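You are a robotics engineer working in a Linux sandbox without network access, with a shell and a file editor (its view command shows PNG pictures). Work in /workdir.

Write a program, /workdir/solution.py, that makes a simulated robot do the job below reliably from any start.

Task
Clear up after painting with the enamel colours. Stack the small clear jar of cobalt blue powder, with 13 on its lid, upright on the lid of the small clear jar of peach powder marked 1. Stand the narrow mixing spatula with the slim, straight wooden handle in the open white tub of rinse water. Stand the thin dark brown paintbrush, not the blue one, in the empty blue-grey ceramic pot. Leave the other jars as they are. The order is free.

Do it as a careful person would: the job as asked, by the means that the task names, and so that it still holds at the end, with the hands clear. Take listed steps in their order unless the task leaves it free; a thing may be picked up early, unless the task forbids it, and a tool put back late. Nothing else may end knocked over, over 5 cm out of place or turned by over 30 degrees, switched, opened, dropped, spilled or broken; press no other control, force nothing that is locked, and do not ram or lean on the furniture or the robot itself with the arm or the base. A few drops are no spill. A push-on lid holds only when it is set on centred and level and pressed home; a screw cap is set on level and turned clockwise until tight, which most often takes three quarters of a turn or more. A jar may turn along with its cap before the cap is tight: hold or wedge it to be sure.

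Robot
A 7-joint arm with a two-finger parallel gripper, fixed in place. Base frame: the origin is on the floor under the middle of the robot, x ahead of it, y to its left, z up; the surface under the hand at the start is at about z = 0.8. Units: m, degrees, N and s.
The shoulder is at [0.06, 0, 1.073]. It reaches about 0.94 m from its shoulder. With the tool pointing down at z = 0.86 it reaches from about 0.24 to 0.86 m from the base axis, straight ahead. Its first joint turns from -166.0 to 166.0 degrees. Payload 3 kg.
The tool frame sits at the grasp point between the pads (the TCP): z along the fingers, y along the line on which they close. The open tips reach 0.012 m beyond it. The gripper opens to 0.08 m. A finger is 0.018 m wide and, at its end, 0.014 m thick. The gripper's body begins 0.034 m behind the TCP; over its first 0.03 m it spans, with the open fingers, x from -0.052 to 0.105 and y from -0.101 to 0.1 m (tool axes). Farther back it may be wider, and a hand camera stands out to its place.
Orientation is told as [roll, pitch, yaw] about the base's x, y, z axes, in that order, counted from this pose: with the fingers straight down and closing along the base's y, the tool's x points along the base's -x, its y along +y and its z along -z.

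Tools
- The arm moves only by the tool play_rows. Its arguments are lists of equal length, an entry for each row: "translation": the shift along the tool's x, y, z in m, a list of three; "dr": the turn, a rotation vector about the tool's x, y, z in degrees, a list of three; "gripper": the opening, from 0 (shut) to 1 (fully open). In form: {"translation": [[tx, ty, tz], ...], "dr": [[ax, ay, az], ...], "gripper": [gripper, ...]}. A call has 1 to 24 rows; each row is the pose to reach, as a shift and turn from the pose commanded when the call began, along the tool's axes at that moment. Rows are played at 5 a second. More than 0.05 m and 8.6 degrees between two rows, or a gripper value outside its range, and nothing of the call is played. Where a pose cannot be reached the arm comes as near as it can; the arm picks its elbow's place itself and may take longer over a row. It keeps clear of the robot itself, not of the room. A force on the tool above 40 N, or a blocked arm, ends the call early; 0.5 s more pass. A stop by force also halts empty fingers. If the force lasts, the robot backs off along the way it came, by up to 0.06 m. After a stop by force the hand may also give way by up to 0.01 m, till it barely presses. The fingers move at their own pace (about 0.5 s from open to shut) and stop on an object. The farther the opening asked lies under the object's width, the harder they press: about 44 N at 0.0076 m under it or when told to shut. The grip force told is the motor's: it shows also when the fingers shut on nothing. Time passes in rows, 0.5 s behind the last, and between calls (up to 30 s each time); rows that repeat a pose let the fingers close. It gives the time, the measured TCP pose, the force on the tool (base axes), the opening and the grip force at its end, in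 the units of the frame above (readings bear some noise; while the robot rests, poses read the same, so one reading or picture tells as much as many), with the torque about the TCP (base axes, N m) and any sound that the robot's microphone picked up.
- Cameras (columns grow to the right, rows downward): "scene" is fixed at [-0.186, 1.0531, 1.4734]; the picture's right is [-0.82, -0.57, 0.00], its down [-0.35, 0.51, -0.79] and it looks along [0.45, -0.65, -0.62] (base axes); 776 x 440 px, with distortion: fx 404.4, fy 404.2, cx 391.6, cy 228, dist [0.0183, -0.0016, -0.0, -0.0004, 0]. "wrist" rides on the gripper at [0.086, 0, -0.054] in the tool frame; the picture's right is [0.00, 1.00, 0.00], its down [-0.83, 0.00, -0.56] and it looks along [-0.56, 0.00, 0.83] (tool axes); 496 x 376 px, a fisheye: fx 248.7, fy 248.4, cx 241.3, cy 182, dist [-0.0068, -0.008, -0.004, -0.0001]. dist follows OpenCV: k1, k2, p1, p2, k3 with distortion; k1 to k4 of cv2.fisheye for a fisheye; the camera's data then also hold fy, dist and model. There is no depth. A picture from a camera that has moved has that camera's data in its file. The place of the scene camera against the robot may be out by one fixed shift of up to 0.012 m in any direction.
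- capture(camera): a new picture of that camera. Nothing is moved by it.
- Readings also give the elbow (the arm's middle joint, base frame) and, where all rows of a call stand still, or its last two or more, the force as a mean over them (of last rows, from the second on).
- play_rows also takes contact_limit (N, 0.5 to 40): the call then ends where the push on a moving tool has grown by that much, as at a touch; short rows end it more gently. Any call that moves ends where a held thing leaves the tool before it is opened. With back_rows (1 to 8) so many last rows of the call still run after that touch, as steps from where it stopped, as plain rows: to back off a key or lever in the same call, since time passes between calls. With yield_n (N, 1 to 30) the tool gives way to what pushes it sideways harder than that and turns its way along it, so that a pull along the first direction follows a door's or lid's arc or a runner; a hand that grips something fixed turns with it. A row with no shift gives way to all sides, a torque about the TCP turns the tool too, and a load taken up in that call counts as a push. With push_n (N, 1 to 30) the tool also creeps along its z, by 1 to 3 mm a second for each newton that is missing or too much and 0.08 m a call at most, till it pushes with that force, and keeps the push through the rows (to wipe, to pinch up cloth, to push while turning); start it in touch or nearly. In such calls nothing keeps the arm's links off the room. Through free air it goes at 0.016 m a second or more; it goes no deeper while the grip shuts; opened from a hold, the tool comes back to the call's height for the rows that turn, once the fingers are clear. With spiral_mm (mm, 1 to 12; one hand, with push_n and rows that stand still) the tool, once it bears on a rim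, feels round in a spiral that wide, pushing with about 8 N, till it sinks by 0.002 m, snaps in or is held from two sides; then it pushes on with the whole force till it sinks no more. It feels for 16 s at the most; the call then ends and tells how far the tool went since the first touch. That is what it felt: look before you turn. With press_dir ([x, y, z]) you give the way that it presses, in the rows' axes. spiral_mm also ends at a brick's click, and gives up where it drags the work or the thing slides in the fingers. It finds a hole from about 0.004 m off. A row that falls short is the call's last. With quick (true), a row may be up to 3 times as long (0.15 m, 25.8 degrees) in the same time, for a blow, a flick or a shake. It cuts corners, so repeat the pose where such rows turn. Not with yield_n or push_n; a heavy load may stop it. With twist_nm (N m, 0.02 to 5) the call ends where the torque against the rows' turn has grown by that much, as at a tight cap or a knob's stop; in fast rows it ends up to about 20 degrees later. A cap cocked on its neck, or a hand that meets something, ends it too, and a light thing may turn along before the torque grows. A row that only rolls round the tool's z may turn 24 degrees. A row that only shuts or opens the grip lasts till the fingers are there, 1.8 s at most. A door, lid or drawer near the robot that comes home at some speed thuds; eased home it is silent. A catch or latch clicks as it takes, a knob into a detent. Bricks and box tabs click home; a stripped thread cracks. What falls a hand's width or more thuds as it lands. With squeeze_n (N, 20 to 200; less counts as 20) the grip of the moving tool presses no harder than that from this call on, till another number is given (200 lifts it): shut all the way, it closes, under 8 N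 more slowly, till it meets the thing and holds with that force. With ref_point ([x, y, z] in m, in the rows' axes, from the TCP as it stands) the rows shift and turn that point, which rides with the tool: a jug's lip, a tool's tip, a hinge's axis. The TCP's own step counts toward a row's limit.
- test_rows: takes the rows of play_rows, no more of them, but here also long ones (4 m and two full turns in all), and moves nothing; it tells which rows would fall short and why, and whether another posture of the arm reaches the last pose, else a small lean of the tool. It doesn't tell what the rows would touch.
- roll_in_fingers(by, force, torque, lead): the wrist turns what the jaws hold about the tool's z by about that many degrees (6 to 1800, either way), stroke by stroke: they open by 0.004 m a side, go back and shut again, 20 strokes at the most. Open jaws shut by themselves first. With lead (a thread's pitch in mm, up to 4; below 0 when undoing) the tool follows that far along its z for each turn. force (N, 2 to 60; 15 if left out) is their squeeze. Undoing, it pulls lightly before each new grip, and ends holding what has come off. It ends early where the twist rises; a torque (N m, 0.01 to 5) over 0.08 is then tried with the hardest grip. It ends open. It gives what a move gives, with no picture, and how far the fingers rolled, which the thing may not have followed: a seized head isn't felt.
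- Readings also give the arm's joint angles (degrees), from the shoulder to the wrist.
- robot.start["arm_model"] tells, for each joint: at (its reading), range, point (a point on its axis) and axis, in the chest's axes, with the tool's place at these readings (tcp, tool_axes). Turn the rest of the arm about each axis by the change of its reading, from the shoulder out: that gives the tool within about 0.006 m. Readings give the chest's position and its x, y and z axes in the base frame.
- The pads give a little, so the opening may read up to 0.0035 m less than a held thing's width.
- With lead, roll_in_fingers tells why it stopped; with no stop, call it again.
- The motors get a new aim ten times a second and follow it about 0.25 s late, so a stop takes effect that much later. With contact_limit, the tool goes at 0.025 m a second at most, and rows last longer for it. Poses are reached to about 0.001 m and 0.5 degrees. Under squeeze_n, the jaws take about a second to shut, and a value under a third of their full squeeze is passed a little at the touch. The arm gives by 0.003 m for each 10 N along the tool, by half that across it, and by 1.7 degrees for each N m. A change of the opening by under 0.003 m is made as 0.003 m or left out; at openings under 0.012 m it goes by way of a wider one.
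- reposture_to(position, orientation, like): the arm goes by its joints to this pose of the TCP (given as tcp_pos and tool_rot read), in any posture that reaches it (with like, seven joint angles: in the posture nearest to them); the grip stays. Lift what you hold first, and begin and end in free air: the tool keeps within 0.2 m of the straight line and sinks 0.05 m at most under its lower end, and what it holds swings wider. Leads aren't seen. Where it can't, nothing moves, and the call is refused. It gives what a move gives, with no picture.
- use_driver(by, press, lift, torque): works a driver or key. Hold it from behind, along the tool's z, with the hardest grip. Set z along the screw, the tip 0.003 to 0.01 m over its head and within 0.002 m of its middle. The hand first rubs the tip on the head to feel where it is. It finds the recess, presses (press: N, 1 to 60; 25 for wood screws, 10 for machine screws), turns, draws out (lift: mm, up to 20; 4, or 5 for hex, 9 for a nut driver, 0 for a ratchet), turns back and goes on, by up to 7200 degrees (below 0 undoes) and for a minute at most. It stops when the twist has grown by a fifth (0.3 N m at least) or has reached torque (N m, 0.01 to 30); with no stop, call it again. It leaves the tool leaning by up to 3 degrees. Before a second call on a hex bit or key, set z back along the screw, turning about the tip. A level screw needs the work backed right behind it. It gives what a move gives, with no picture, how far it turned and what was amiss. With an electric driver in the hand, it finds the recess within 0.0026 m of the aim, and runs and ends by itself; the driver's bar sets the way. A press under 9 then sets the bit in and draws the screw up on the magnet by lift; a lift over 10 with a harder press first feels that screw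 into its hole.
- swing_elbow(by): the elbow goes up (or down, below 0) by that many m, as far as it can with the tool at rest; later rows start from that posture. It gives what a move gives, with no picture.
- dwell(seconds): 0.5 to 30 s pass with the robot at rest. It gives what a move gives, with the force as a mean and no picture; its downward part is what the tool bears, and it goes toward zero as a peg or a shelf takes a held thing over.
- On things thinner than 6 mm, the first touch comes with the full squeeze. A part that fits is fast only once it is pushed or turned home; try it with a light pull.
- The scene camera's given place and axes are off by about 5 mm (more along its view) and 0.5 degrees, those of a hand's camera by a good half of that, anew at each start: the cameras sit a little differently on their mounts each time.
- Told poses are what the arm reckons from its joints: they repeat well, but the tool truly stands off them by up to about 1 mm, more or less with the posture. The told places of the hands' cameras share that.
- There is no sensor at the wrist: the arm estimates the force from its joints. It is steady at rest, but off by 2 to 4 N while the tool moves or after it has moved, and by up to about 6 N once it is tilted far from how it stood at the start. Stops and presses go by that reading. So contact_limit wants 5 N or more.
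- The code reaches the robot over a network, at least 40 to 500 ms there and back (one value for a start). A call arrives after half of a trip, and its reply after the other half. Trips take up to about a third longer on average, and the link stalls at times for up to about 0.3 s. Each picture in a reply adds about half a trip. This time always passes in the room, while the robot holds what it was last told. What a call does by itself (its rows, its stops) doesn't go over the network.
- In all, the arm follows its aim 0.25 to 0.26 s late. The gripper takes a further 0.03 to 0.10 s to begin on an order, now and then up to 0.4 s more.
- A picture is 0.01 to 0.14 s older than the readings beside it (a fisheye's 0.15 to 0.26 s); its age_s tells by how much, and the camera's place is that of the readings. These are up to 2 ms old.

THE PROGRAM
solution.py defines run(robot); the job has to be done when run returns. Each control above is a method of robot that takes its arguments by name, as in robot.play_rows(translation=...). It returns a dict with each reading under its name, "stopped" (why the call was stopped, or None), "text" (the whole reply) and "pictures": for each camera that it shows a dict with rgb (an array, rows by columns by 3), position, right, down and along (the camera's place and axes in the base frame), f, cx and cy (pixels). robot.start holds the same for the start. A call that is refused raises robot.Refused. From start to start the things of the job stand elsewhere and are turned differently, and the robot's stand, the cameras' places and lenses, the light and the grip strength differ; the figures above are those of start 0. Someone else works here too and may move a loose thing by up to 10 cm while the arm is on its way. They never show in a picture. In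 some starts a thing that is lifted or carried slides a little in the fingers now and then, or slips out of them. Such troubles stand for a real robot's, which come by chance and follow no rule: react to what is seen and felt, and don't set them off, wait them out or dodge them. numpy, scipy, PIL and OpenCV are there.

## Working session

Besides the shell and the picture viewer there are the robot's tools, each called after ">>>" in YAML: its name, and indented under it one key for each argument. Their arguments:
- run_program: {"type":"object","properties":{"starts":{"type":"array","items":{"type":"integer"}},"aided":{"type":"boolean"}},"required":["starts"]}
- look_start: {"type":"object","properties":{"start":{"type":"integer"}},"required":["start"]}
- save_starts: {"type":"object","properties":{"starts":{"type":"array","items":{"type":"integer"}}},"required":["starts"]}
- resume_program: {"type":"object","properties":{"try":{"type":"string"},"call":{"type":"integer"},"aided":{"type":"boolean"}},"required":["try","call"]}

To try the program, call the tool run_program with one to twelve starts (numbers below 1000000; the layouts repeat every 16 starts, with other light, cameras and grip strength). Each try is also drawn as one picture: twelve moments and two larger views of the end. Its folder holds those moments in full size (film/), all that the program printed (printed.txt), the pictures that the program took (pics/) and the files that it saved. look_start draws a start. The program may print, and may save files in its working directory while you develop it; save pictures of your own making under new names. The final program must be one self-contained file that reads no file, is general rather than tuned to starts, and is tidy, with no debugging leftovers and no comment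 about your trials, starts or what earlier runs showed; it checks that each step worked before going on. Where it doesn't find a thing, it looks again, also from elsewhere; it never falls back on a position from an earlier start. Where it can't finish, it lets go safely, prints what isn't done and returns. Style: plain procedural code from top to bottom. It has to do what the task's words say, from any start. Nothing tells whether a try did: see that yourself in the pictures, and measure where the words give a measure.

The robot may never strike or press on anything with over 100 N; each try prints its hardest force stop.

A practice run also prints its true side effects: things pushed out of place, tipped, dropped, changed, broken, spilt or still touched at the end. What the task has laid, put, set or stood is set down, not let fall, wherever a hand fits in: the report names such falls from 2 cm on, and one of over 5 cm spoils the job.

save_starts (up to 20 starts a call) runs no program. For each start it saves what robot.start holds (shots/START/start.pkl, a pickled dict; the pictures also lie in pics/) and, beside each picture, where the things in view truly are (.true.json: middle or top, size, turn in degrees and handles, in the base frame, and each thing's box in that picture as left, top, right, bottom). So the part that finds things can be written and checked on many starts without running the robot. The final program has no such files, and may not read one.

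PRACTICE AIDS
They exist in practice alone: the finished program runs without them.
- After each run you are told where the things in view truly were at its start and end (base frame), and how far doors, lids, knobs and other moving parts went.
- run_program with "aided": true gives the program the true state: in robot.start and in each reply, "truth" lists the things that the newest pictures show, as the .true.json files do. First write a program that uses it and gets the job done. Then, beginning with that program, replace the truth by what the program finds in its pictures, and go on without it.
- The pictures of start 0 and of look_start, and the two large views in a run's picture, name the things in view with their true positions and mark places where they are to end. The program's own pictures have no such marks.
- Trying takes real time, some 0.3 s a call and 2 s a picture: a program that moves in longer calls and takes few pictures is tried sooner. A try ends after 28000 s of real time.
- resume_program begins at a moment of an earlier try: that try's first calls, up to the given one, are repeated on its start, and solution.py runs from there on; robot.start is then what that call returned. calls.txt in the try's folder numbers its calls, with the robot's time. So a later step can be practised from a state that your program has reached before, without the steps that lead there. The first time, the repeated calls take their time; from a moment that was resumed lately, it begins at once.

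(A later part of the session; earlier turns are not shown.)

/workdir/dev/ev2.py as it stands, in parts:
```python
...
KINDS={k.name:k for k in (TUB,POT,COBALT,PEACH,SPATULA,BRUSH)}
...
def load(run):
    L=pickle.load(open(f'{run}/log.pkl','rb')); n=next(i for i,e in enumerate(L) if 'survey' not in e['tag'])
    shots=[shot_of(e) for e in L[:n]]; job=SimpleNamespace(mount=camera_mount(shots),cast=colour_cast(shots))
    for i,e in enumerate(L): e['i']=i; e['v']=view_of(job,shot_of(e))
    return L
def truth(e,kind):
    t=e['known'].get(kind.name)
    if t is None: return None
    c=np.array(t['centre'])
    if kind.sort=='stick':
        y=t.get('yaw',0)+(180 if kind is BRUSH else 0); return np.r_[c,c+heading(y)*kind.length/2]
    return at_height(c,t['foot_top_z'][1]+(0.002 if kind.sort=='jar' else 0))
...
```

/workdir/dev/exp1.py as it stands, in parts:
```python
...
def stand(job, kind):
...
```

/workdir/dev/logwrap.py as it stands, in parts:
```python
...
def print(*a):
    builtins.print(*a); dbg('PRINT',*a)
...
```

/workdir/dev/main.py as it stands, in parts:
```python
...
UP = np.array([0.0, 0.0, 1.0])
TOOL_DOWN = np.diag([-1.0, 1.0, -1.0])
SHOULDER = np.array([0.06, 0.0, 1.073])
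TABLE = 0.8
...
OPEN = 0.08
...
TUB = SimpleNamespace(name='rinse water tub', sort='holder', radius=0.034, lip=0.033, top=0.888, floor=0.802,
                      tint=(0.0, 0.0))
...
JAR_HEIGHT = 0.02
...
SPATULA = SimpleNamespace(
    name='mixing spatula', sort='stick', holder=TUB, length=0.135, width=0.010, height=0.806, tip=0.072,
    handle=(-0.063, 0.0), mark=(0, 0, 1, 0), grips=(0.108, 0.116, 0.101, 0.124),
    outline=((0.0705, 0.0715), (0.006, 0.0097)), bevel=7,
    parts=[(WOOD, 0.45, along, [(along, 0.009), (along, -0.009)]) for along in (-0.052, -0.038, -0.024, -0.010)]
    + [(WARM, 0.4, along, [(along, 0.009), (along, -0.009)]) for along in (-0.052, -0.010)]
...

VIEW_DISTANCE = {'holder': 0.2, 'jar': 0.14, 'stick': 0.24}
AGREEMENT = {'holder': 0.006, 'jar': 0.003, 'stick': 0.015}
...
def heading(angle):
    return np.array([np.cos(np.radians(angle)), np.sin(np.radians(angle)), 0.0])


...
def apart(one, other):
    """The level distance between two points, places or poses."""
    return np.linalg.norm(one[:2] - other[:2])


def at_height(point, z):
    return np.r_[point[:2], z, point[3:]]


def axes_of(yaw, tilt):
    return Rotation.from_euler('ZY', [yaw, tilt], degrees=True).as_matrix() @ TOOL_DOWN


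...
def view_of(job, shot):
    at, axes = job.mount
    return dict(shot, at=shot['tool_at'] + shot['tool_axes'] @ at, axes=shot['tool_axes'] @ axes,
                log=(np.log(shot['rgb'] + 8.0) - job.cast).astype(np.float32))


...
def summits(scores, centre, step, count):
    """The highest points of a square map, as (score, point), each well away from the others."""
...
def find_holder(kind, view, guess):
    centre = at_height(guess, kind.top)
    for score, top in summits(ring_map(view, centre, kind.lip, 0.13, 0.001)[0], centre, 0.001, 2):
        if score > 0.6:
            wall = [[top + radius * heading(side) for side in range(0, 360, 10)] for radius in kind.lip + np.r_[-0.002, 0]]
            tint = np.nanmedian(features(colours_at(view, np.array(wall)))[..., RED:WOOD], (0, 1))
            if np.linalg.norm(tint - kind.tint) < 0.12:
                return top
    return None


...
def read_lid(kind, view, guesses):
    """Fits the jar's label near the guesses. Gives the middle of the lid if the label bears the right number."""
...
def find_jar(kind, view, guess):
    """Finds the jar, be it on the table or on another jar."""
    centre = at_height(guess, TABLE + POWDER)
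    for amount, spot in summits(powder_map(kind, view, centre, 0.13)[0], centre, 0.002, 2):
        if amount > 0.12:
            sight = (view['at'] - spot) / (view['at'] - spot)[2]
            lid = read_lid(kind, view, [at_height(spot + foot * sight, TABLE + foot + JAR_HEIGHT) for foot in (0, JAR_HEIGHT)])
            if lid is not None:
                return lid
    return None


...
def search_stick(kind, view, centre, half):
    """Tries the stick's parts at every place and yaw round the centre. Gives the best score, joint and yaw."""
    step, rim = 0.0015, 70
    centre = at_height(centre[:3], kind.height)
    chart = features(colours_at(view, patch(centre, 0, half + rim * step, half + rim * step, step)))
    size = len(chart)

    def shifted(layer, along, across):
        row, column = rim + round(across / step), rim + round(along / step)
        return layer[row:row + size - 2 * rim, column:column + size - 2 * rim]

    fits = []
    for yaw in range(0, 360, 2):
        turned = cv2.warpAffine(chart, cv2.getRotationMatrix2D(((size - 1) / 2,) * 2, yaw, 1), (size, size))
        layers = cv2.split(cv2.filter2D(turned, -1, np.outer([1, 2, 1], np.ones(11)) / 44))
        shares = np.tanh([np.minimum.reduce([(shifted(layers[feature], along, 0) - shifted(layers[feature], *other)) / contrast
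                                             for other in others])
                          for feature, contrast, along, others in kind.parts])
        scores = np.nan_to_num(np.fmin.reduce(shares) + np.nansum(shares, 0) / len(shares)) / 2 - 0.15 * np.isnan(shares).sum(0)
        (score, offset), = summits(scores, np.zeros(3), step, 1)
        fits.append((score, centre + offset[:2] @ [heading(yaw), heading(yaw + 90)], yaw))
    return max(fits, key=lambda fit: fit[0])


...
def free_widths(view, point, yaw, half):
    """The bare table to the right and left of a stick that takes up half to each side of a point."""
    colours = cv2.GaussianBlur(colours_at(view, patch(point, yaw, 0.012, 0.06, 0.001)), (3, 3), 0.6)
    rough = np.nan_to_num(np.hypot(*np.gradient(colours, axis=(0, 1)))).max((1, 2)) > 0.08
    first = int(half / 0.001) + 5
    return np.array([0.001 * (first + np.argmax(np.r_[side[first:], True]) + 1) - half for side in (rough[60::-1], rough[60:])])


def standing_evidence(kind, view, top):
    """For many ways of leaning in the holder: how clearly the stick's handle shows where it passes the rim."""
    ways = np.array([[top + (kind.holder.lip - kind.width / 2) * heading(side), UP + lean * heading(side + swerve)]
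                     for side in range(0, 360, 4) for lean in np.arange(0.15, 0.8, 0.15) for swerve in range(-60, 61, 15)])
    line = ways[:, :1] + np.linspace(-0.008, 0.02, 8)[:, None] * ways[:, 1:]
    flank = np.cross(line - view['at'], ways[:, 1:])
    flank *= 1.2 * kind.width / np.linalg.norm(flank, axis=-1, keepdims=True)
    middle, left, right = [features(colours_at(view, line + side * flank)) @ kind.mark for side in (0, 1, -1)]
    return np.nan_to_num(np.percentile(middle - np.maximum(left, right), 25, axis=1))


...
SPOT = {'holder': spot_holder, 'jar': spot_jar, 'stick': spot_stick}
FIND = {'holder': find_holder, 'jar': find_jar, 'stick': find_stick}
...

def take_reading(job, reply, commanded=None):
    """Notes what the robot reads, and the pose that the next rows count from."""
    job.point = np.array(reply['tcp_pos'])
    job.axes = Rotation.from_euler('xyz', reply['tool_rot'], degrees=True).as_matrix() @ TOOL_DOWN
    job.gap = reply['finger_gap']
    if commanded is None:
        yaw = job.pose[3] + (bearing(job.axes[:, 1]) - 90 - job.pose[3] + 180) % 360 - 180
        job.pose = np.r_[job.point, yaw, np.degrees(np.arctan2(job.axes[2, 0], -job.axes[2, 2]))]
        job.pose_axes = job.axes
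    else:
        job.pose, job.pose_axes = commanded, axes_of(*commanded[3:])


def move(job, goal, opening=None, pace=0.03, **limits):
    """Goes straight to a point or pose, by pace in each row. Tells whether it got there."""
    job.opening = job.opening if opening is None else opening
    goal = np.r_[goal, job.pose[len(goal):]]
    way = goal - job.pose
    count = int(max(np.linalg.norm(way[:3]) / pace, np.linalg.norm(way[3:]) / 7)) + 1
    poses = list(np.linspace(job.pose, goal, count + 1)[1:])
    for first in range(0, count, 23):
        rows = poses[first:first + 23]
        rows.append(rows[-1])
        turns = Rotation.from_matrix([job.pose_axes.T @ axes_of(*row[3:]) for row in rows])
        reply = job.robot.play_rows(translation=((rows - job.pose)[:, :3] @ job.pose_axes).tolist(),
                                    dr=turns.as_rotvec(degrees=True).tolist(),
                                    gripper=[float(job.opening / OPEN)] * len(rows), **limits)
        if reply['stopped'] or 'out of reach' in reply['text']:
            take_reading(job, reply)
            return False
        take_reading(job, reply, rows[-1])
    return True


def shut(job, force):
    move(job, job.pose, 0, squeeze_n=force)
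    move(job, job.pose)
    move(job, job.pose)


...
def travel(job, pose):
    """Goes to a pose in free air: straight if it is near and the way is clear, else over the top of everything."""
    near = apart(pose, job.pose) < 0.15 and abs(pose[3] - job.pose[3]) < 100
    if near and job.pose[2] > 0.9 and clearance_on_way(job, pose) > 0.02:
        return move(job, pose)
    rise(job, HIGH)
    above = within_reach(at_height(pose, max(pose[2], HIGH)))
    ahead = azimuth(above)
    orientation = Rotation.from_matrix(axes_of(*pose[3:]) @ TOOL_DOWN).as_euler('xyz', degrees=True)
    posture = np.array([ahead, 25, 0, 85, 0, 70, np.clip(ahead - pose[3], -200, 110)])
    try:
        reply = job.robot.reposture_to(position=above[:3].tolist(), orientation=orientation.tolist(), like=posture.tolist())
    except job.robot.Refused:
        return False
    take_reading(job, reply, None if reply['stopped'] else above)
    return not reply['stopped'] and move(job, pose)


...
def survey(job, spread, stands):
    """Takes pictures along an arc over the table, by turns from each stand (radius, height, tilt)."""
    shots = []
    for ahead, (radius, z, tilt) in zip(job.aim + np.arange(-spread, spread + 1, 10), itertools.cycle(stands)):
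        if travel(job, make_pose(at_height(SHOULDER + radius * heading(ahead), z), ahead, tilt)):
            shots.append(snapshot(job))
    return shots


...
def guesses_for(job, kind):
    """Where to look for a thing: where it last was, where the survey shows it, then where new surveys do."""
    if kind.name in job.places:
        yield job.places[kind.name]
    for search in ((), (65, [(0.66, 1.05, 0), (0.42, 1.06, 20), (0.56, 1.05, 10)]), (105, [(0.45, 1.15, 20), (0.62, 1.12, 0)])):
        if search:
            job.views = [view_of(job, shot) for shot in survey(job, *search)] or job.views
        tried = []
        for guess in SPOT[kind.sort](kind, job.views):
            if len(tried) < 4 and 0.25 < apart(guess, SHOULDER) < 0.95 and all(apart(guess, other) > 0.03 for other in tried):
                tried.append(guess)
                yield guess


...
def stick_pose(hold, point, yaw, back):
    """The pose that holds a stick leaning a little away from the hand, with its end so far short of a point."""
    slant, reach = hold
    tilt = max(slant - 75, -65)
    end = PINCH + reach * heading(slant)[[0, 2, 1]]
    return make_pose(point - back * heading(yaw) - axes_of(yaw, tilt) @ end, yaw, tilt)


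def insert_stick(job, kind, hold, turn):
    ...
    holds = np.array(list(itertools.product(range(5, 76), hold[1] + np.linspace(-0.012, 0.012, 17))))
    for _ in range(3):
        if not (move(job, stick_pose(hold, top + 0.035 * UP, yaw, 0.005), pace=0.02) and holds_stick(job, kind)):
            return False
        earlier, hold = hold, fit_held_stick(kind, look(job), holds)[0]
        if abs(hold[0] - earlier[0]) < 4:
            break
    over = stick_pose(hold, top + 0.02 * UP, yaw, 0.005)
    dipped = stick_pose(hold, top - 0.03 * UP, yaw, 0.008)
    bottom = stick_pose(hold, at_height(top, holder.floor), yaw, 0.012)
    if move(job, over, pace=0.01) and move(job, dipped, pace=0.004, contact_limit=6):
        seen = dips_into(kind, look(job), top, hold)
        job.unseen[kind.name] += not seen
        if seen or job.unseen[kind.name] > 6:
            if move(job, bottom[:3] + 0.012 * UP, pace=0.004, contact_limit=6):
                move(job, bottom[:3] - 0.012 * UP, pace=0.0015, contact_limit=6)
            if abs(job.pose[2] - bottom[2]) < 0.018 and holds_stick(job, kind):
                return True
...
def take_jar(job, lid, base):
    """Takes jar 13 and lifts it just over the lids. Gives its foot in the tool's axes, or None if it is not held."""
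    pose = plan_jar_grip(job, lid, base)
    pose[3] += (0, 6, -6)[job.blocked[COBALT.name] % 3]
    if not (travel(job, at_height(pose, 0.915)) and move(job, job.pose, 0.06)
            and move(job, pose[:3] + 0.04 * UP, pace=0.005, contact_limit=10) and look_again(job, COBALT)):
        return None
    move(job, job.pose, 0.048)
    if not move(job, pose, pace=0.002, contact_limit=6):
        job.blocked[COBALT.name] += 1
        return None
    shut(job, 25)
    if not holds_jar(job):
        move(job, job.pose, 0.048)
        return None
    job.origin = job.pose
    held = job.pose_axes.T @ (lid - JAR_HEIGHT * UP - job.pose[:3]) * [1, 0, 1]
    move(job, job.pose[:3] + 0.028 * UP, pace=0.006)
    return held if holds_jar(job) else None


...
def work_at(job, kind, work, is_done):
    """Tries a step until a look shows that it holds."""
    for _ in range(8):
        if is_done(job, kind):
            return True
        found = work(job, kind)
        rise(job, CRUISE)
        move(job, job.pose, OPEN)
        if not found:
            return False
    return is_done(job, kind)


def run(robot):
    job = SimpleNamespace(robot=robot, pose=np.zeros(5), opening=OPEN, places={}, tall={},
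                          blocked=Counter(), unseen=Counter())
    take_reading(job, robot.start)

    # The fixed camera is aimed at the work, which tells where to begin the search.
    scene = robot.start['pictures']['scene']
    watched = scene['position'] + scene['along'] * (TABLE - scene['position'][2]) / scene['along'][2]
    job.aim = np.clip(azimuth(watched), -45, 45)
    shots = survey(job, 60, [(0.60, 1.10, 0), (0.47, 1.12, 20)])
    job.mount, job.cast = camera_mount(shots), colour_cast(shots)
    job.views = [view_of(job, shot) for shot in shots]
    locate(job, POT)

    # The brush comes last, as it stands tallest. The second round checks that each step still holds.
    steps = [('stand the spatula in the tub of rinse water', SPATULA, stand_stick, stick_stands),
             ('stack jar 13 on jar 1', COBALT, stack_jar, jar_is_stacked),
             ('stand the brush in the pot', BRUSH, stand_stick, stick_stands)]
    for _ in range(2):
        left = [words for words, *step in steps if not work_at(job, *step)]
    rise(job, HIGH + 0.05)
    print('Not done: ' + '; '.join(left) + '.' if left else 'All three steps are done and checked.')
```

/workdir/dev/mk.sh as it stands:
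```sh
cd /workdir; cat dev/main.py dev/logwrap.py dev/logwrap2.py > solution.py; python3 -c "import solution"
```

View /workdir/view/a.png

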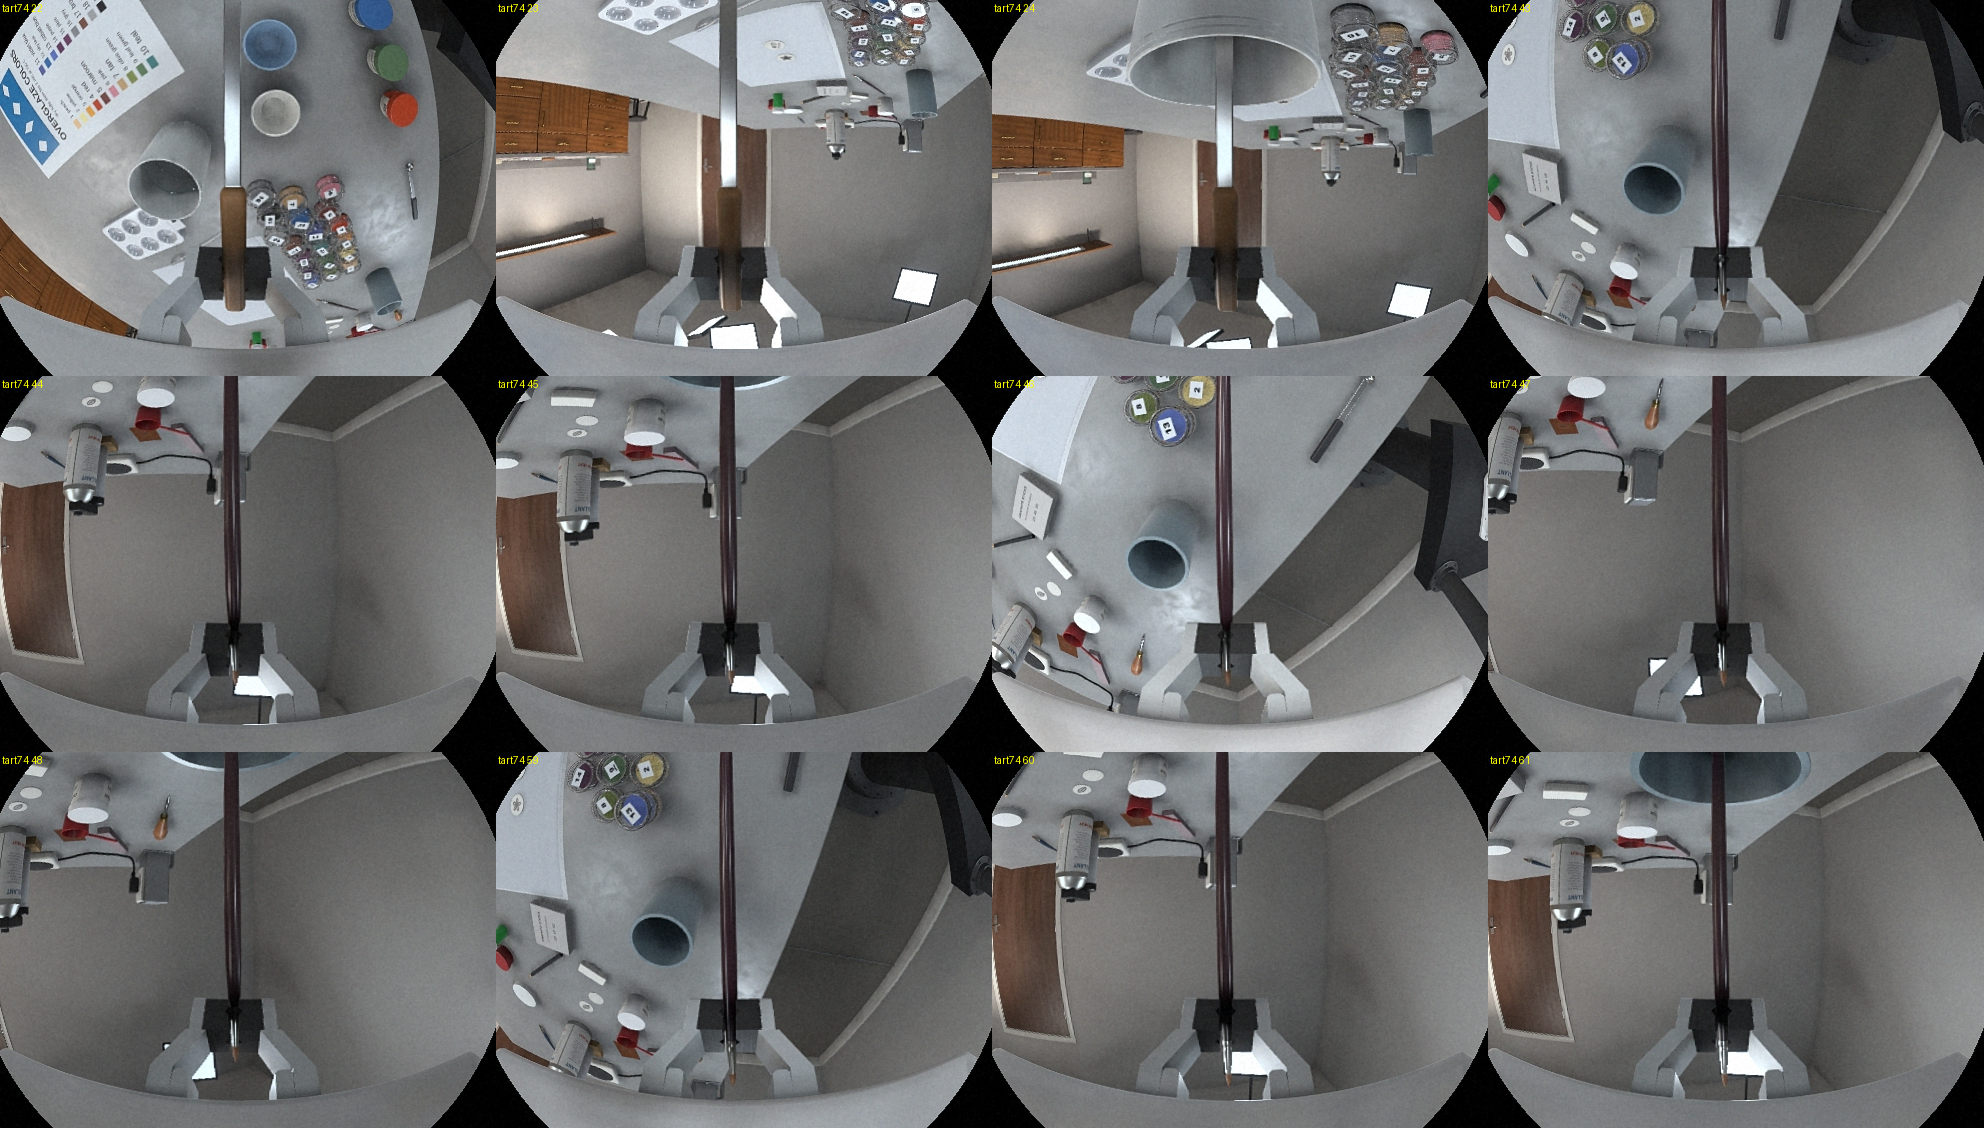

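```bash
cd /workdir; for s in 72 73 78; do echo == $s; grep -n -E "take_stick:68[4-6]|plan_stick_grip|MOVED|take_stick \[|stopped" runs/015_start$s/log.txt | cut -c1-190 | head -42; done
```

```text
== 72
85:    >> plan_stick_grip ['mixing spatula'] (array([9.46163358e-02, 4.26047765e-01, 8.15000000e-01, 1.32984403e+02,
93:    >> plan_stick_grip ['mixing spatula'] (array([9.56695699e-02, 4.28427496e-01, 8.15000000e-01, 1.40898895e+02,
101:    >> plan_stick_grip ['mixing spatula'] (array([9.58673624e-02, 4.28187933e-01, 8.15000000e-01, 1.40900453e+02,
103: 120.2 play_ stand_stick:770/take_stick:684 p[0.096 0.4285 0.8551] r[ 0 15 141.] g0.0180/0 f[-0 -2 1.] q[ 66  9 22 144 -24 40 -33.]
104: 125.0 play_ stand_stick:770/take_stick:685 p[0.0959 0.4289 0.8208] r[ -0 15 141.] g0.0180/0 f[ 1 -1 6.] q[ 70 14 17 143 -29 36 -29.]
105: 127.0 play_ stand_stick:770/take_stick:686 p[0.0961 0.4292 0.8206] r[ -1 15 140.] g0.0180/0 f[-1 -1 2.] q[ 70 14 17 143 -29 35 -28.]
106:   !! stopped in row 6: the force on the tool changed by as much as was asked; the commanded pose now lies on the row's line, as far along as the tool got ["stopped in row 6: the force o
107:    >> take_stick ['mixing spatula'] None
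133:    >> plan_stick_grip ['mixing spatula'] (array([8.90582930e-02, 4.31862192e-01, 8.15000000e-01, 1.33113332e+02,
141:    >> plan_stick_grip ['mixing spatula'] (array([8.51928241e-02, 4.39448818e-01, 8.15000000e-01, 1.24955993e+02,
149:    >> plan_stick_grip ['mixing spatula'] (array([8.38345402e-02, 4.39046370e-01, 8.15000000e-01, 1.24960400e+02,
151: 164.4 play_ stand_stick:770/take_stick:684 p[0.0844 0.4389 0.8548] r[ -0 15 125.] g0.0158/0 f[-0 -3 2.] q[ 67 11 22 140 -19 44 -21.]
152: 169.2 play_ stand_stick:770/take_stick:685 p[0.0839 0.4387 0.8188] r[ -0 15 125.] g0.0158/0 f[ 0 -1 -1.] q[ 71 16 17 139 -22 39 -18.]
153: 172.4 play_ stand_stick:770/take_stick:686 p[0.0842 0.4391 0.8141] r[ -0 15 125.] g0.0158/0 f[ 0 -0 0.] q[ 71 17 17 139 -23 38 -18.]
154:   !! stopped in row 11: the force on the tool changed by as much as was asked; the commanded pose now lies on the row's line, as far along as the tool got ["stopped in row 11: the force
166:    >> take_stick ['mixing spatula'] [15.      0.1292]
191:   !! stopped in row 11: the force on the tool changed by as much as was asked; the commanded pose now lies on the row's line, as far along as the tool got ["stopped in row 11: the force
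197:      MOVED mixing spatula [0.463, 0.471, 0.868] -71.0 -> [0.462, 0.475, 0.858] -71.0 56
253:   !! stopped in row 13: the force on the tool changed by as much as was asked; the commanded pose now lies on the row's line, as far along as the tool got ["stopped in row 13: the force
305:    >> plan_stick_grip ['fine brush'] (array([  0.10355588,   0.7459166 ,   0.815     , -17.69618755,
315:    >> plan_stick_grip ['fine brush'] (array([  0.10275406,   0.74620184,   0.815     , -17.90721221,
323:    >> plan_stick_grip ['fine brush'] (array([  0.10439803,   0.74633532,   0.815     , -17.92231257,
325: 356.6 play_ stand_stick:770/take_stick:684 p[0.1049 0.7459 0.8549] r[ 0 15 -18.] g0.0180/0 f[-0 -1 -0.] q[81 49 4 78 14 51 92.]
326: 361.4 play_ stand_stick:770/take_stick:685 p[0.1049 0.7463 0.8188] r[ 0 15 -18.] g0.0149/0 f[ 0 -2 0.] q[81 53 5 77 14 48 92.]
327: 364.6 play_ stand_stick:770/take_stick:686 p[0.105 0.7461 0.8142] r[ 0 15 -18.] g0.0152/1 f[ 0 -2 4.] q[81 53 5 77 14 48 92.]
339:    >> take_stick ['fine brush'] [15.      0.1315]
366:   !! stopped in row 10: the force on the tool changed by as much as was asked; the commanded pose now lies on the row's line, as far along as the tool got ["stopped in row 10: the force
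372:      MOVED fine brush [-0.027, 0.703, 0.895] 156.0 -> [-0.037, 0.707, 0.883] 156.0 59
== 73
85:    >> plan_stick_grip ['mixing spatula'] (array([ 0.36708843,  0.18451071,  0.815     , 87.83030812, 15.        ]), np.float64(0.013999999999999999))
92:    >> plan_stick_grip ['mixing spatula'] (array([ 0.36954445,  0.20023729,  0.815     , 87.72208683, 15.        ]), np.float64(0.0144))
95:      MOVED mixing spatula [0.368, 0.147, 0.804] -92.0 -> [0.377, 0.095, 0.804] -93.0 0
100:    >> take_stick ['mixing spatula'] None
126:    >> plan_stick_grip ['mixing spatula'] (array([ 0.37607545,  0.13261782,  0.815     , 86.34629463, 15.        ]), np.float64(0.0162))
133:    >> plan_stick_grip ['mixing spatula'] (array([ 0.37787724,  0.12464668,  0.815     , 86.2815679 , 15.        ]), np.float64(0.017))
140:    >> plan_stick_grip ['mixing spatula'] (array([ 0.3776754 ,  0.12498616,  0.815     , 86.34716778, 15.        ]), np.float64(0.017))
141: 154.0 play_ stand_stick:770/take_stick:684 p[0.3777 0.1249 0.8552] r[ 0 15 86.] g0.0170/0 f[2 0 1.] q[-17 -6 42 162 -18 31 -45.]
142: 158.7 play_ stand_stick:770/take_stick:685 p[0.3777 0.1252 0.8193] r[ 0 15 86.] g0.0170/0 f[1 0 1.] q[-19  5 40 159 -37 29 -30.]
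143: 160.3 play_ stand_stick:770/take_stick:686 p[0.3777 0.1252 0.8184] r[ 0 15 86.] g0.0170/0 f[0 1 0.] q[-19  5 40 159 -38 28 -30.]
144:   !! stopped in row 4: the force on the tool changed by as much as was asked; the commanded pose now lies on the row's line, as far along as the tool got ["stopped in row 4: the force o
145:    >> take_stick ['mixing spatula'] None
171:    >> plan_stick_grip ['mixing spatula'] (array([ 0.37586689,  0.12555609,  0.815     , 86.40706926, 15.        ]), np.float64(0.0162))
178:    >> plan_stick_grip ['mixing spatula'] (array([ 0.37767999,  0.1244143 ,  0.815     , 86.37378403, 15.        ]), np.float64(0.0162))
185:    >> plan_stick_grip ['mixing spatula'] (array([ 0.37737204,  0.12501748,  0.815     , 86.29802452, 15.        ]), np.float64(0.0162))
186: 198.4 play_ stand_stick:770/take_stick:684 p[0.3771 0.1244 0.8544] r[ 0 15 86.] g0.0159/0 f[0 1 2.] q[-16 -6 42 162 -18 31 -45.]
187: 203.1 play_ stand_stick:770/take_stick:685 p[0.3773 0.1246 0.8194] r[ 0 15 86.] g0.0159/0 f[2 1 0.] q[-18  5 40 160 -37 28 -31.]
188: 204.9 play_ stand_stick:770/take_stick:686 p[0.3774 0.125 0.8182] r[ 0 15 86.] g0.0159/0 f[1 2 3.] q[-18  5 39 160 -38 28 -30.]
189:   !! stopped in row 5: the force on the tool changed by as much as was asked; the commanded pose now lies on the row's line, as far along as the tool got ["stopped in row 5: the force o
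190:    >> take_stick ['mixing spatula'] None
216:    >> plan_stick_grip ['mixing spatula'] (array([ 0.37567118,  0.12562388,  0.815     , 86.40436028, 15.        ]), np.float64(0.0162))
223:    >> plan_stick_grip ['mixing spatula'] (array([ 0.37761302,  0.12464377,  0.815     , 86.33803738, 15.        ]), np.float64(0.0162))
230:    >> plan_stick_grip ['mixing spatula'] (array([ 0.37716748,  0.1246988 ,  0.815     , 86.27176621, 15.        ]), np.float64(0.0162))
231: 242.9 play_ stand_stick:770/take_stick:684 p[0.3775 0.1245 0.8552] r[ 0 15 86.] g0.0159/0 f[0 0 1.] q[-17 -6 42 162 -18 31 -45.]
232: 247.7 play_ stand_stick:770/take_stick:685 p[0.3773 0.1247 0.8188] r[ 0 15 86.] g0.0159/0 f[0 0 1.] q[-19  5 40 160 -38 28 -30.]
233: 249.6 play_ stand_stick:770/take_stick:686 p[0.3775 0.1249 0.8182] r[ 0 15 86.] g0.0159/0 f[ 1 -0 2.] q[-19  5 40 159 -38 28 -30.]
234:   !! stopped in row 6: the force on the tool changed by as much as was asked; the commanded pose now lies on the row's line, as far along as the tool got ["stopped in row 6: the force o
235:    >> take_stick ['mixing spatula'] None
261:    >> plan_stick_grip ['mixing spatula'] (array([ 0.37577724,  0.13269929,  0.815     , 86.45780523, 15.        ]), np.float64(0.0162))
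268:    >> plan_stick_grip ['mixing spatula'] (array([ 0.37845733,  0.13989346,  0.815     , 78.42968104, 15.        ]), np.float64(0.019291898363452614))
275:    >> plan_stick_grip ['mixing spatula'] (array([ 0.37936219,  0.14832895,  0.815     , 86.33986319, 15.        ]), np.float64(0.018))
276: 288.0 play_ stand_stick:770/take_stick:684 p[0.3791 0.1485 0.855 ] r[ 0 15 86.] g0.0181/0 f[1 1 1.] q[-16 -3 44 159 -20 33 -41.]
277: 292.8 play_ stand_stick:770/take_stick:685 p[0.3796 0.1485 0.8191] r[ 0 15 86.] g0.0181/0 f[0 1 1.] q[-16  7 41 157 -37 30 -27.]
278: 294.9 play_ stand_stick:770/take_stick:686 p[0.3796 0.1489 0.8181] r[-0 15 86.] g0.0181/0 f[0 1 2.] q[-16  7 40 157 -38 30 -26.]
279:   !! stopped in row 7: the force on the tool changed by as much as was asked; the commanded pose now lies on the row's line, as far along as the tool got ["stopped in row 7: the force o
283:      MOVED powder spoon [0.401, 0.151, 0.803] -86.0 -> [0.398, 0.151, 0.803] -86.0 0
292:    >> take_stick ['mixing spatula'] [15.0003  0.13  ]
329:   !! stopped in row 13: the force on the tool changed by as much as was asked; the commanded pose now lies on the row's line, as far along as the tool got ["stopped in row 13: the force
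335:      MOVED mixing spatula [0.769, -0.087, 0.866] -127.0 -> [0.77, -0.083, 0.858] -126.0 56
391:   !! stopped in row 14: the force on the tool changed by as much as was asked; the commanded pose now lies on the row's line, as far along as the tool got ["stopped in row 14: the force
445:    >> plan_stick_grip ['fine brush'] (array([  0.59958728,   0.40304413,   0.815     , -63.08529962,
455:    >> plan_stick_grip ['fine brush'] (array([  0.60006731,   0.40545621,   0.815     , -63.21086664,
== 78
86:    >> plan_stick_grip ['mixing spatula'] (array([1.27602991e-01, 3.90666795e-01, 8.15000000e-01, 1.32969614e+02,
94:    >> plan_stick_grip ['mixing spatula'] (array([1.18679040e-01, 4.02318128e-01, 8.15000000e-01, 1.32830378e+02,
102:    >> plan_stick_grip ['mixing spatula'] (array([1.19217638e-01, 4.03625626e-01, 8.15000000e-01, 1.24973746e+02,
104: 107.8 play_ stand_stick:770/take_stick:684 p[0.1194 0.4034 0.8553] r[ 0 15 125.] g0.0180/0 f[ 0 -1 -1.] q[ 68  6 16 147 -18 40 -26.]
105: 112.3 play_ stand_stick:770/take_stick:685 p[0.1192 0.4041 0.8208] r[ -0 15 125.] g0.0180/0 f[-2 0 3.] q[ 72 12 11 146 -22 35 -23.]
106: 113.7 play_ stand_stick:770/take_stick:686 p[0.1192 0.4044 0.8208] r[ -0 15 125.] g0.0180/0 f[-1 0 1.] q[ 72 12 11 146 -22 35 -23.]
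107:   !! stopped in row 4: the force on the tool changed by as much as was asked; the commanded pose now lies on the row's line, as far along as the tool got ["stopped in row 4: the force o
108:    >> take_stick ['mixing spatula'] None
134:    >> plan_stick_grip ['mixing spatula'] (array([1.32832901e-01, 3.85198472e-01, 8.15000000e-01, 1.32994059e+02,
142:    >> plan_stick_grip ['mixing spatula'] (array([1.19522962e-01, 4.03207322e-01, 8.15000000e-01, 1.24759641e+02,
150:    >> plan_stick_grip ['mixing spatula'] (array([1.18334697e-01, 4.02745265e-01, 8.15000000e-01, 1.24895129e+02,
152: 147.0 play_ stand_stick:770/take_stick:684 p[0.1186 0.4023 0.8547] r[ 0 15 125.] g0.0159/0 f[ 1 -0 -1.] q[ 56  7 28 147 -20 40 -25.]
153: 151.6 play_ stand_stick:770/take_stick:685 p[0.1186 0.4026 0.8189] r[ 0 15 125.] g0.0159/0 f[-1 0 -0.] q[ 57 13 25 146 -27 36 -19.]
154: 154.3 play_ stand_stick:770/take_stick:686 p[0.1183 0.4027 0.8139] r[ 0 15 125.] g0.0159/0 f[-1 -0 0.] q[ 57 14 25 146 -28 36 -18.]
155:   !! stopped in row 10: the force on the tool changed by as much as was asked; the commanded pose now lies on the row's line, as far along as the tool got ["stopped in row 10: the force
167:    >> take_stick ['mixing spatula'] [14.8     0.1294]
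197:   !! stopped in row 14: the force on the tool changed by as much as was asked; the commanded pose now lies on the row's line, as far along as the tool got ["stopped in row 14: the force
203:      MOVED mixing spatula [0.596, 0.482, 0.868] -78.0 -> [0.597, 0.482, 0.858] -79.0 55
259:   !! stopped in row 14: the force on the tool changed by as much as was asked; the commanded pose now lies on the row's line, as far along as the tool got ["stopped in row 14: the force
311:    >> plan_stick_grip ['fine brush'] (array([  0.13705458,   0.70983996,   0.815     , -17.76908168,
321:    >> plan_stick_grip ['fine brush'] (array([  0.13598457,   0.71146242,   0.815     , -18.08183671,
329:    >> plan_stick_grip ['fine brush'] (array([  0.13806037,   0.71112895,   0.815     , -17.69654465,
331: 321.6 play_ stand_stick:770/take_stick:684 p[0.1381 0.7113 0.8551] r[ 0 15 -18.] g0.0300/0 f[-0 -0 -0.] q[74 44 9 88 12 47 90.]
332: 326.2 play_ stand_stick:770/take_stick:685 p[0.1379 0.7114 0.8189] r[ -0 15 -18.] g0.0159/0 f[-2 0 0.] q[74 47 9 87 12 44 89.]
333: 329.2 play_ stand_stick:770/take_stick:686 p[0.138 0.7113 0.8137] r[ 0 15 -18.] g0.0159/0 f[-1 -1 4.] q[74 48 9 87 12 44 89.]
344:   !! stopped in row 4: the held thing left the tool; the commanded pose is now the measured one ['stopped in row 4: the held thing left the tool; the commanded pose is now the measured 
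345:      MOVED fine brush [0.105, 0.722, 0.826] -18.0 -> [0.111, 0.721, 0.803] -17.0 9
346:    >> take_stick ['fine brush'] None
368:    >> plan_stick_grip ['fine brush'] (array([  0.14298885,   0.70894056,   0.815     , -17.18095189,
378:    >> plan_stick_grip ['fine brush'] (array([  0.14262052,   0.71035658,   0.815     , -17.43196713,
386:    >> plan_stick_grip ['fine brush'] (array([  0.14393164,   0.71011706,   0.815     , -17.21588986,
388: 366.3 play_ stand_stick:770/take_stick:684 p[0.1436 0.7099 0.8552] r[ -0 15 -17.] g0.0159/0 f[-1 0 0.] q[76 43 5 88 15 48 87.]
389: 370.9 play_ stand_stick:770/take_stick:685 p[0.1438 0.7101 0.8194] r[ -0 15 -17.] g0.0159/0 f[-1 -0 1.] q[76 47 6 87 15 45 86.]
390: 373.9 play_ stand_stick:770/take_stick:686 p[0.1439 0.7104 0.8136] r[ 0 15 -17.] g0.0159/0 f[-1 -3 5.] q[76 48 6 87 15 45 86.]
402:    >> take_stick ['fine brush'] [15.      0.1314]
429:   !! stopped in row 12: the force on the tool changed by as much as was asked; the commanded pose now lies on the row's line, as far along as the tool got ["stopped in row 12: the force
435:      MOVED fine brush [0.028, 0.65, 0.894] 152.0 -> [0.019, 0.655, 0.883] 154.0 59
```

```bash
cd /workdir; python3 - <<'EOF'
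import re
s=open('dev/main.py').read()
def rep(a,b):
    global s
    assert s.count(a)==1,(s.count(a),a)
    s=s.replace(a,b)
rep('''def axes_of(yaw, tilt):
    return Rotation.from_euler('ZY', [yaw, tilt], degrees=True).as_matrix() @ TOOL_DOWN
''','''def axes_of(yaw, tilt, roll=0):
    return Rotation.from_euler('ZXY', [yaw, roll, tilt], degrees=True).as_matrix() @ TOOL_DOWN
''')
a=s.index('def take_reading('); b=s.index('def shut(')
s=s[:a]+'''def take_reading(job, reply, commanded=None):
    """Notes what the robot reads, and the pose and roll that the next rows count from."""
    yaw, roll, tilt = Rotation.from_euler('xyz', reply['tool_rot'], degrees=True).as_euler('ZXY', degrees=True)
    job.point, job.axes, job.gap = np.array(reply['tcp_pos']), axes_of(yaw, tilt, roll), reply['finger_gap']
    if commanded is None:
        commanded = np.r_[job.point, job.pose[3] + (yaw - job.pose[3] + 180) % 360 - 180, tilt, roll]
    job.pose, job.roll = commanded[:5], commanded[5]


def move(job, goal, opening=None, pace=0.03, **limits):
    """Goes straight to a point or pose, by pace in each row. Tells whether it got there."""
    job.opening = job.opening if opening is None else opening
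    start, goal = np.r_[job.pose, job.roll], np.r_[goal, job.pose[len(goal):], 0]
    way = goal - start
    count = int(max(np.linalg.norm(way[:3]) / pace, np.linalg.norm(way[3:]) / 7)) + 1
    poses = np.linspace(start, goal, count + 1)
    for first in range(0, count, 23):
        start, *rows = poses[first:first + 24]
        rows.append(rows[-1])
        axes = axes_of(*start[3:])
        turns = Rotation.from_matrix([axes.T @ axes_of(*row[3:]) for row in rows])
        reply = job.robot.play_rows(translation=((rows - start)[:, :3] @ axes).tolist(),
                                    dr=turns.as_rotvec(degrees=True).tolist(),
                                    gripper=[float(job.opening / OPEN)] * len(rows), **limits)
        if reply['stopped'] or 'out of reach' in reply['text']:
            take_reading(job, reply)
            return False
        take_reading(job, reply, rows[-1])
    return True


'''+s[b:]
rep("take_reading(job, reply, None if reply['stopped'] else above)","take_reading(job, reply, None if reply['stopped'] else np.r_[above, 0])")
rep("held = job.pose_axes.T @ (lid","held = axes_of(*job.pose[3:]).T @ (lid")
rep("    dipped = stick_pose(hold, top - 0.03 * UP, yaw, 0.008)\n","    dipped = stick_pose(hold, top - np.clip(hold[1] - 0.085, 0.03, 0.06) * UP, yaw, 0.008)\n")
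rep("    for _ in range(8):\n        if is_done","    for _ in range(10):\n        if is_done")
open('dev/main.py','w').write(s)
EOF
grep -n pose_axes dev/*.py; awk 'length>120{print FILENAME": "FNR": "length}' dev/main.py; python3 -m pyflakes dev/main.py 2>&1 | head; cat dev/faults.py; cat dev/mk.sh
```

```text
dev/exp1.py:64:        job.pose, job.pose_axes = commanded, axes_of(*commanded[3:])
dev/exp1.py:68:    job.pose_axes = job.axes
dev/exp1.py:80:            translation=[(job.pose_axes.T @ (row - job.pose)[:3]).tolist() for row in rows],
dev/exp1.py:81:            dr=[Rotation.from_matrix(job.pose_axes.T @ axes_of(*row[3:])).as_rotvec(degrees=True).tolist() for row in rows],
dev/main_v1.py:443:        job.pose_axes = job.axes
dev/main_v1.py:445:        job.pose, job.pose_axes = commanded, axes_of(*commanded[3:])
dev/main_v1.py:458:        turns = Rotation.from_matrix([job.pose_axes.T @ axes_of(*row[3:]) for row in rows])
dev/main_v1.py:459:        reply = job.robot.play_rows(translation=((rows - job.pose)[:, :3] @ job.pose_axes).tolist(),
dev/main_v1.py:648:    held = job.pose_axes.T @ (at_height(job.pose[:3] - apart(tip, pose) * heading(job.pose[3]), tip[2]) - job.pose[:3])
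dev/main_v1.py:773:    held = job.pose_axes.T @ (lid - JAR_HEIGHT * UP - job.pose[:3]) * [1, 0, 1]
dev/main_v2.py:489:        job.pose_axes = job.axes
dev/main_v2.py:491:        job.pose, job.pose_axes = commanded, axes_of(*commanded[3:])
dev/main_v2.py:504:        turns = Rotation.from_matrix([job.pose_axes.T @ axes_of(*row[3:]) for row in rows])
dev/main_v2.py:505:        reply = job.robot.play_rows(translation=((rows - job.pose)[:, :3] @ job.pose_axes).tolist(),
dev/main_v2.py:837:    held = job.pose_axes.T @ (lid - JAR_HEIGHT * UP - job.pose[:3]) * [1, 0, 1]
dev/main.py: 264: 123
dev/main.py: 320: 127
dev/main.py: 349: 127
dev/main.py: 352: 128
dev/main.py: 421: 128
dev/main.py: 427: 123
dev/main.py: 536: 124
dev/main.py: 607: 128
dev/main.py: 612: 126
python3.13: No module named pyflakes

_F=Counter(); _rng=np.random.default_rng()
def _off(lo=0.05,hi=0.1): return _rng.uniform(lo,hi)*heading(_rng.uniform(0,360))
_plan=plan_stick_grip
def plan_stick_grip(job,kind,view):
    pose,opening=_plan(job,kind,view)
    if not job.blocked[kind.name]: pose[4]=38
    return pose,opening
_ts=take_stick
def take_stick(job,kind):
    h=_ts(job,kind)
    if h is not None:
        h[0]=15; o=_off(); dbg('PRINT fault holder',o.round(3)); note(job,kind.holder,job.places[kind.holder.name]+o)
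    return h
_sh=sight_holder
def sight_holder(job,kind,yaw):
    r=_sh(job,kind,yaw); _F[kind.name]+=1
    if r and _F[kind.name]==1:
        o=_off(0.04,0.06); dbg('PRINT fault holder late',o.round(3)); note(job,kind.holder,job.places[kind.holder.name]+o)
    return r
_tj=take_jar
def take_jar(job,lid,base):
    _F['jar']+=1
    if _F['jar']==1:
        o=_off(); dbg('PRINT fault jar',o.round(3)); lid=lid+o; job.places[COBALT.name]=lid
    h=_tj(job,lid,base)
    if h is not None and not _F['base']:
        _F['base']=1; o=_off(); dbg('PRINT fault base',o.round(3)); job.places[PEACH.name]=base+o
    return h
cd /workdir; cat dev/main.py dev/logwrap.py dev/logwrap2.py > solution.py; python3 -c "import solution"
```

```bash
cd /workdir; python3 - <<'EOF'
s=open('dev/main.py').read()
def rep(a,b):
    global s
    assert s.count(a)==1,(s.count(a),a)
    s=s.replace(a,b)
rep('''            wall = [[top + radius * heading(side) for side in range(0, 360, 10)] for radius in kind.lip + np.r_[-0.002, 0]]
''','''            wall = [[top + (kind.lip - inset) * heading(side) for side in range(0, 360, 10)] for inset in (0, 0.002)]
''')
rep('''            lid = read_lid(kind, view, [at_height(spot + foot * sight, TABLE + foot + JAR_HEIGHT) for foot in (0, JAR_HEIGHT)])
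''','''            lids = [at_height(spot + foot * sight, TABLE + foot + JAR_HEIGHT) for foot in (0, JAR_HEIGHT)]
            lid = read_lid(kind, view, lids)
''')
rep('''        shares = np.tanh([np.minimum.reduce([(shifted(layers[feature], along, 0) - shifted(layers[feature], *other)) / contrast
                                             for other in others])
                          for feature, contrast, along, others in kind.parts])
        scores = np.nan_to_num(np.fmin.reduce(shares) + np.nansum(shares, 0) / len(shares)) / 2 - 0.15 * np.isnan(shares).sum(0)
        (score, offset), = summits(scores, np.zeros(3), step, 1)
''','''        shares = np.array([share(layers[feature], *part) for feature, *part in kind.parts])
        scores = np.nan_to_num(np.fmin.reduce(shares) + np.nansum(shares, 0) / len(shares)) / 2
        (score, offset), = summits(scores - 0.15 * np.isnan(shares).sum(0), np.zeros(3), step, 1)
''')
rep('''        return layer[row:row + size - 2 * rim, column:column + size - 2 * rim]

''','''        return layer[row:row + size - 2 * rim, column:column + size - 2 * rim]

    def share(layer, contrast, along, others):
        own = shifted(layer, along, 0)
        return np.tanh(np.minimum.reduce([(own - shifted(layer, *other)) / contrast for other in others]))

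''')
rep('''    return np.array([0.001 * (first + np.argmax(np.r_[side[first:], True]) + 1) - half for side in (rough[60::-1], rough[60:])])
''','''    bare = np.array([np.argmax(np.r_[side[first:], True]) for side in (rough[60::-1], rough[60:])])
    return 0.001 * (first + bare + 1) - half
''')
rep('''    ways = np.array([[top + (kind.holder.lip - kind.width / 2) * heading(side), UP + lean * heading(side + swerve)]
                     for side in range(0, 360, 4) for lean in np.arange(0.15, 0.8, 0.15) for swerve in range(-60, 61, 15)])
''','''    leanings = itertools.product(range(0, 360, 4), np.arange(0.15, 0.8, 0.15), range(-60, 61, 15))
    ways = np.array([[top + (kind.holder.lip - kind.width / 2) * heading(side), UP + lean * heading(side + swerve)]
                     for side, lean, swerve in leanings])
''')
rep('''        reply = job.robot.reposture_to(position=above[:3].tolist(), orientation=orientation.tolist(), like=posture.tolist())
''','''        reply = job.robot.reposture_to(position=above[:3].tolist(), orientation=orientation.tolist(),
                                       like=posture.tolist())
''')
rep('''    for search in ((), (65, [(0.66, 1.05, 0), (0.42, 1.06, 20), (0.56, 1.05, 10)]), (105, [(0.45, 1.15, 20), (0.62, 1.12, 0)])):
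        if search:
            job.views = [view_of(job, shot) for shot in survey(job, *search)] or job.views
        tried = []
        for guess in SPOT[kind.sort](kind, job.views):
            if len(tried) < 4 and 0.25 < apart(guess, SHOULDER) < 0.95 and all(apart(guess, other) > 0.03 for other in tried):
''','''    for search in (None, CLOSE_SURVEY, WIDE_SURVEY):
        if search:
            job.views = [view_of(job, shot) for shot in survey(job, *search)] or job.views
        tried = []
        for guess in SPOT[kind.sort](kind, job.views):
            new = all(apart(guess, other) > 0.03 for other in tried)
            if new and len(tried) < 4 and 0.25 < apart(guess, SHOULDER) < 0.95:
''')
rep('''    shots = survey(job, 60, [(0.60, 1.10, 0), (0.47, 1.12, 20)])
''','''    shots = survey(job, *FIRST_SURVEY)
''')
rep('''VIEW_DISTANCE = {''','''# Looking. A survey is the half angle of an arc over the table and the stands (radius, height, tilt) along it.
FIRST_SURVEY = (60, [(0.60, 1.10, 0), (0.47, 1.12, 20)])
CLOSE_SURVEY = (65, [(0.66, 1.05, 0), (0.42, 1.06, 20), (0.56, 1.05, 10)])
WIDE_SURVEY = (105, [(0.45, 1.15, 20), (0.62, 1.12, 0)])
VIEW_DISTANCE = {''')
rep('''    """Takes pictures along an arc over the table, by turns from each stand (radius, height, tilt)."""''','''    """Takes pictures along an arc over the table, by turns from each stand."""''')
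open('dev/main.py','w').write(s)
EOF
awk 'length>120{print FILENAME": "FNR": "length}' dev/main.py
cat > dev/cmp.py <<'EOF'
from ev2 import *
import main_v2 as old
L=load('runs/015_start73'); n=0
for e in L:
    for name,guess,p in e.get('finds',[]):
        k=KINDS[name]; q=FIND[k.sort](k,e['v'],guess)
        d=None if p is None or q is None else np.abs(p-q).max()
        n+=1
        if (p is None)!=(q is None) or (d is not None and d>2e-4): print(e['i'],name,p,q)
    if 'stick_stands' in e['tag']:
        a=standing_evidence(SPATULA,e['v'],truth(e,TUB)); b=old.standing_evidence(old.SPATULA,e['v'],truth(e,TUB)); assert np.allclose(a,b)
    if 'take_stick' in e['tag']:
        t=truth(e,SPATULA)[:3]; assert np.allclose(free_widths(e['v'],t,30,0.005),old.free_widths(e['v'],t,30,0.005))
print('checked',n)
EOF
python3 dev/cmp.py; sh dev/mk.sh
```

```text
checked 51
```

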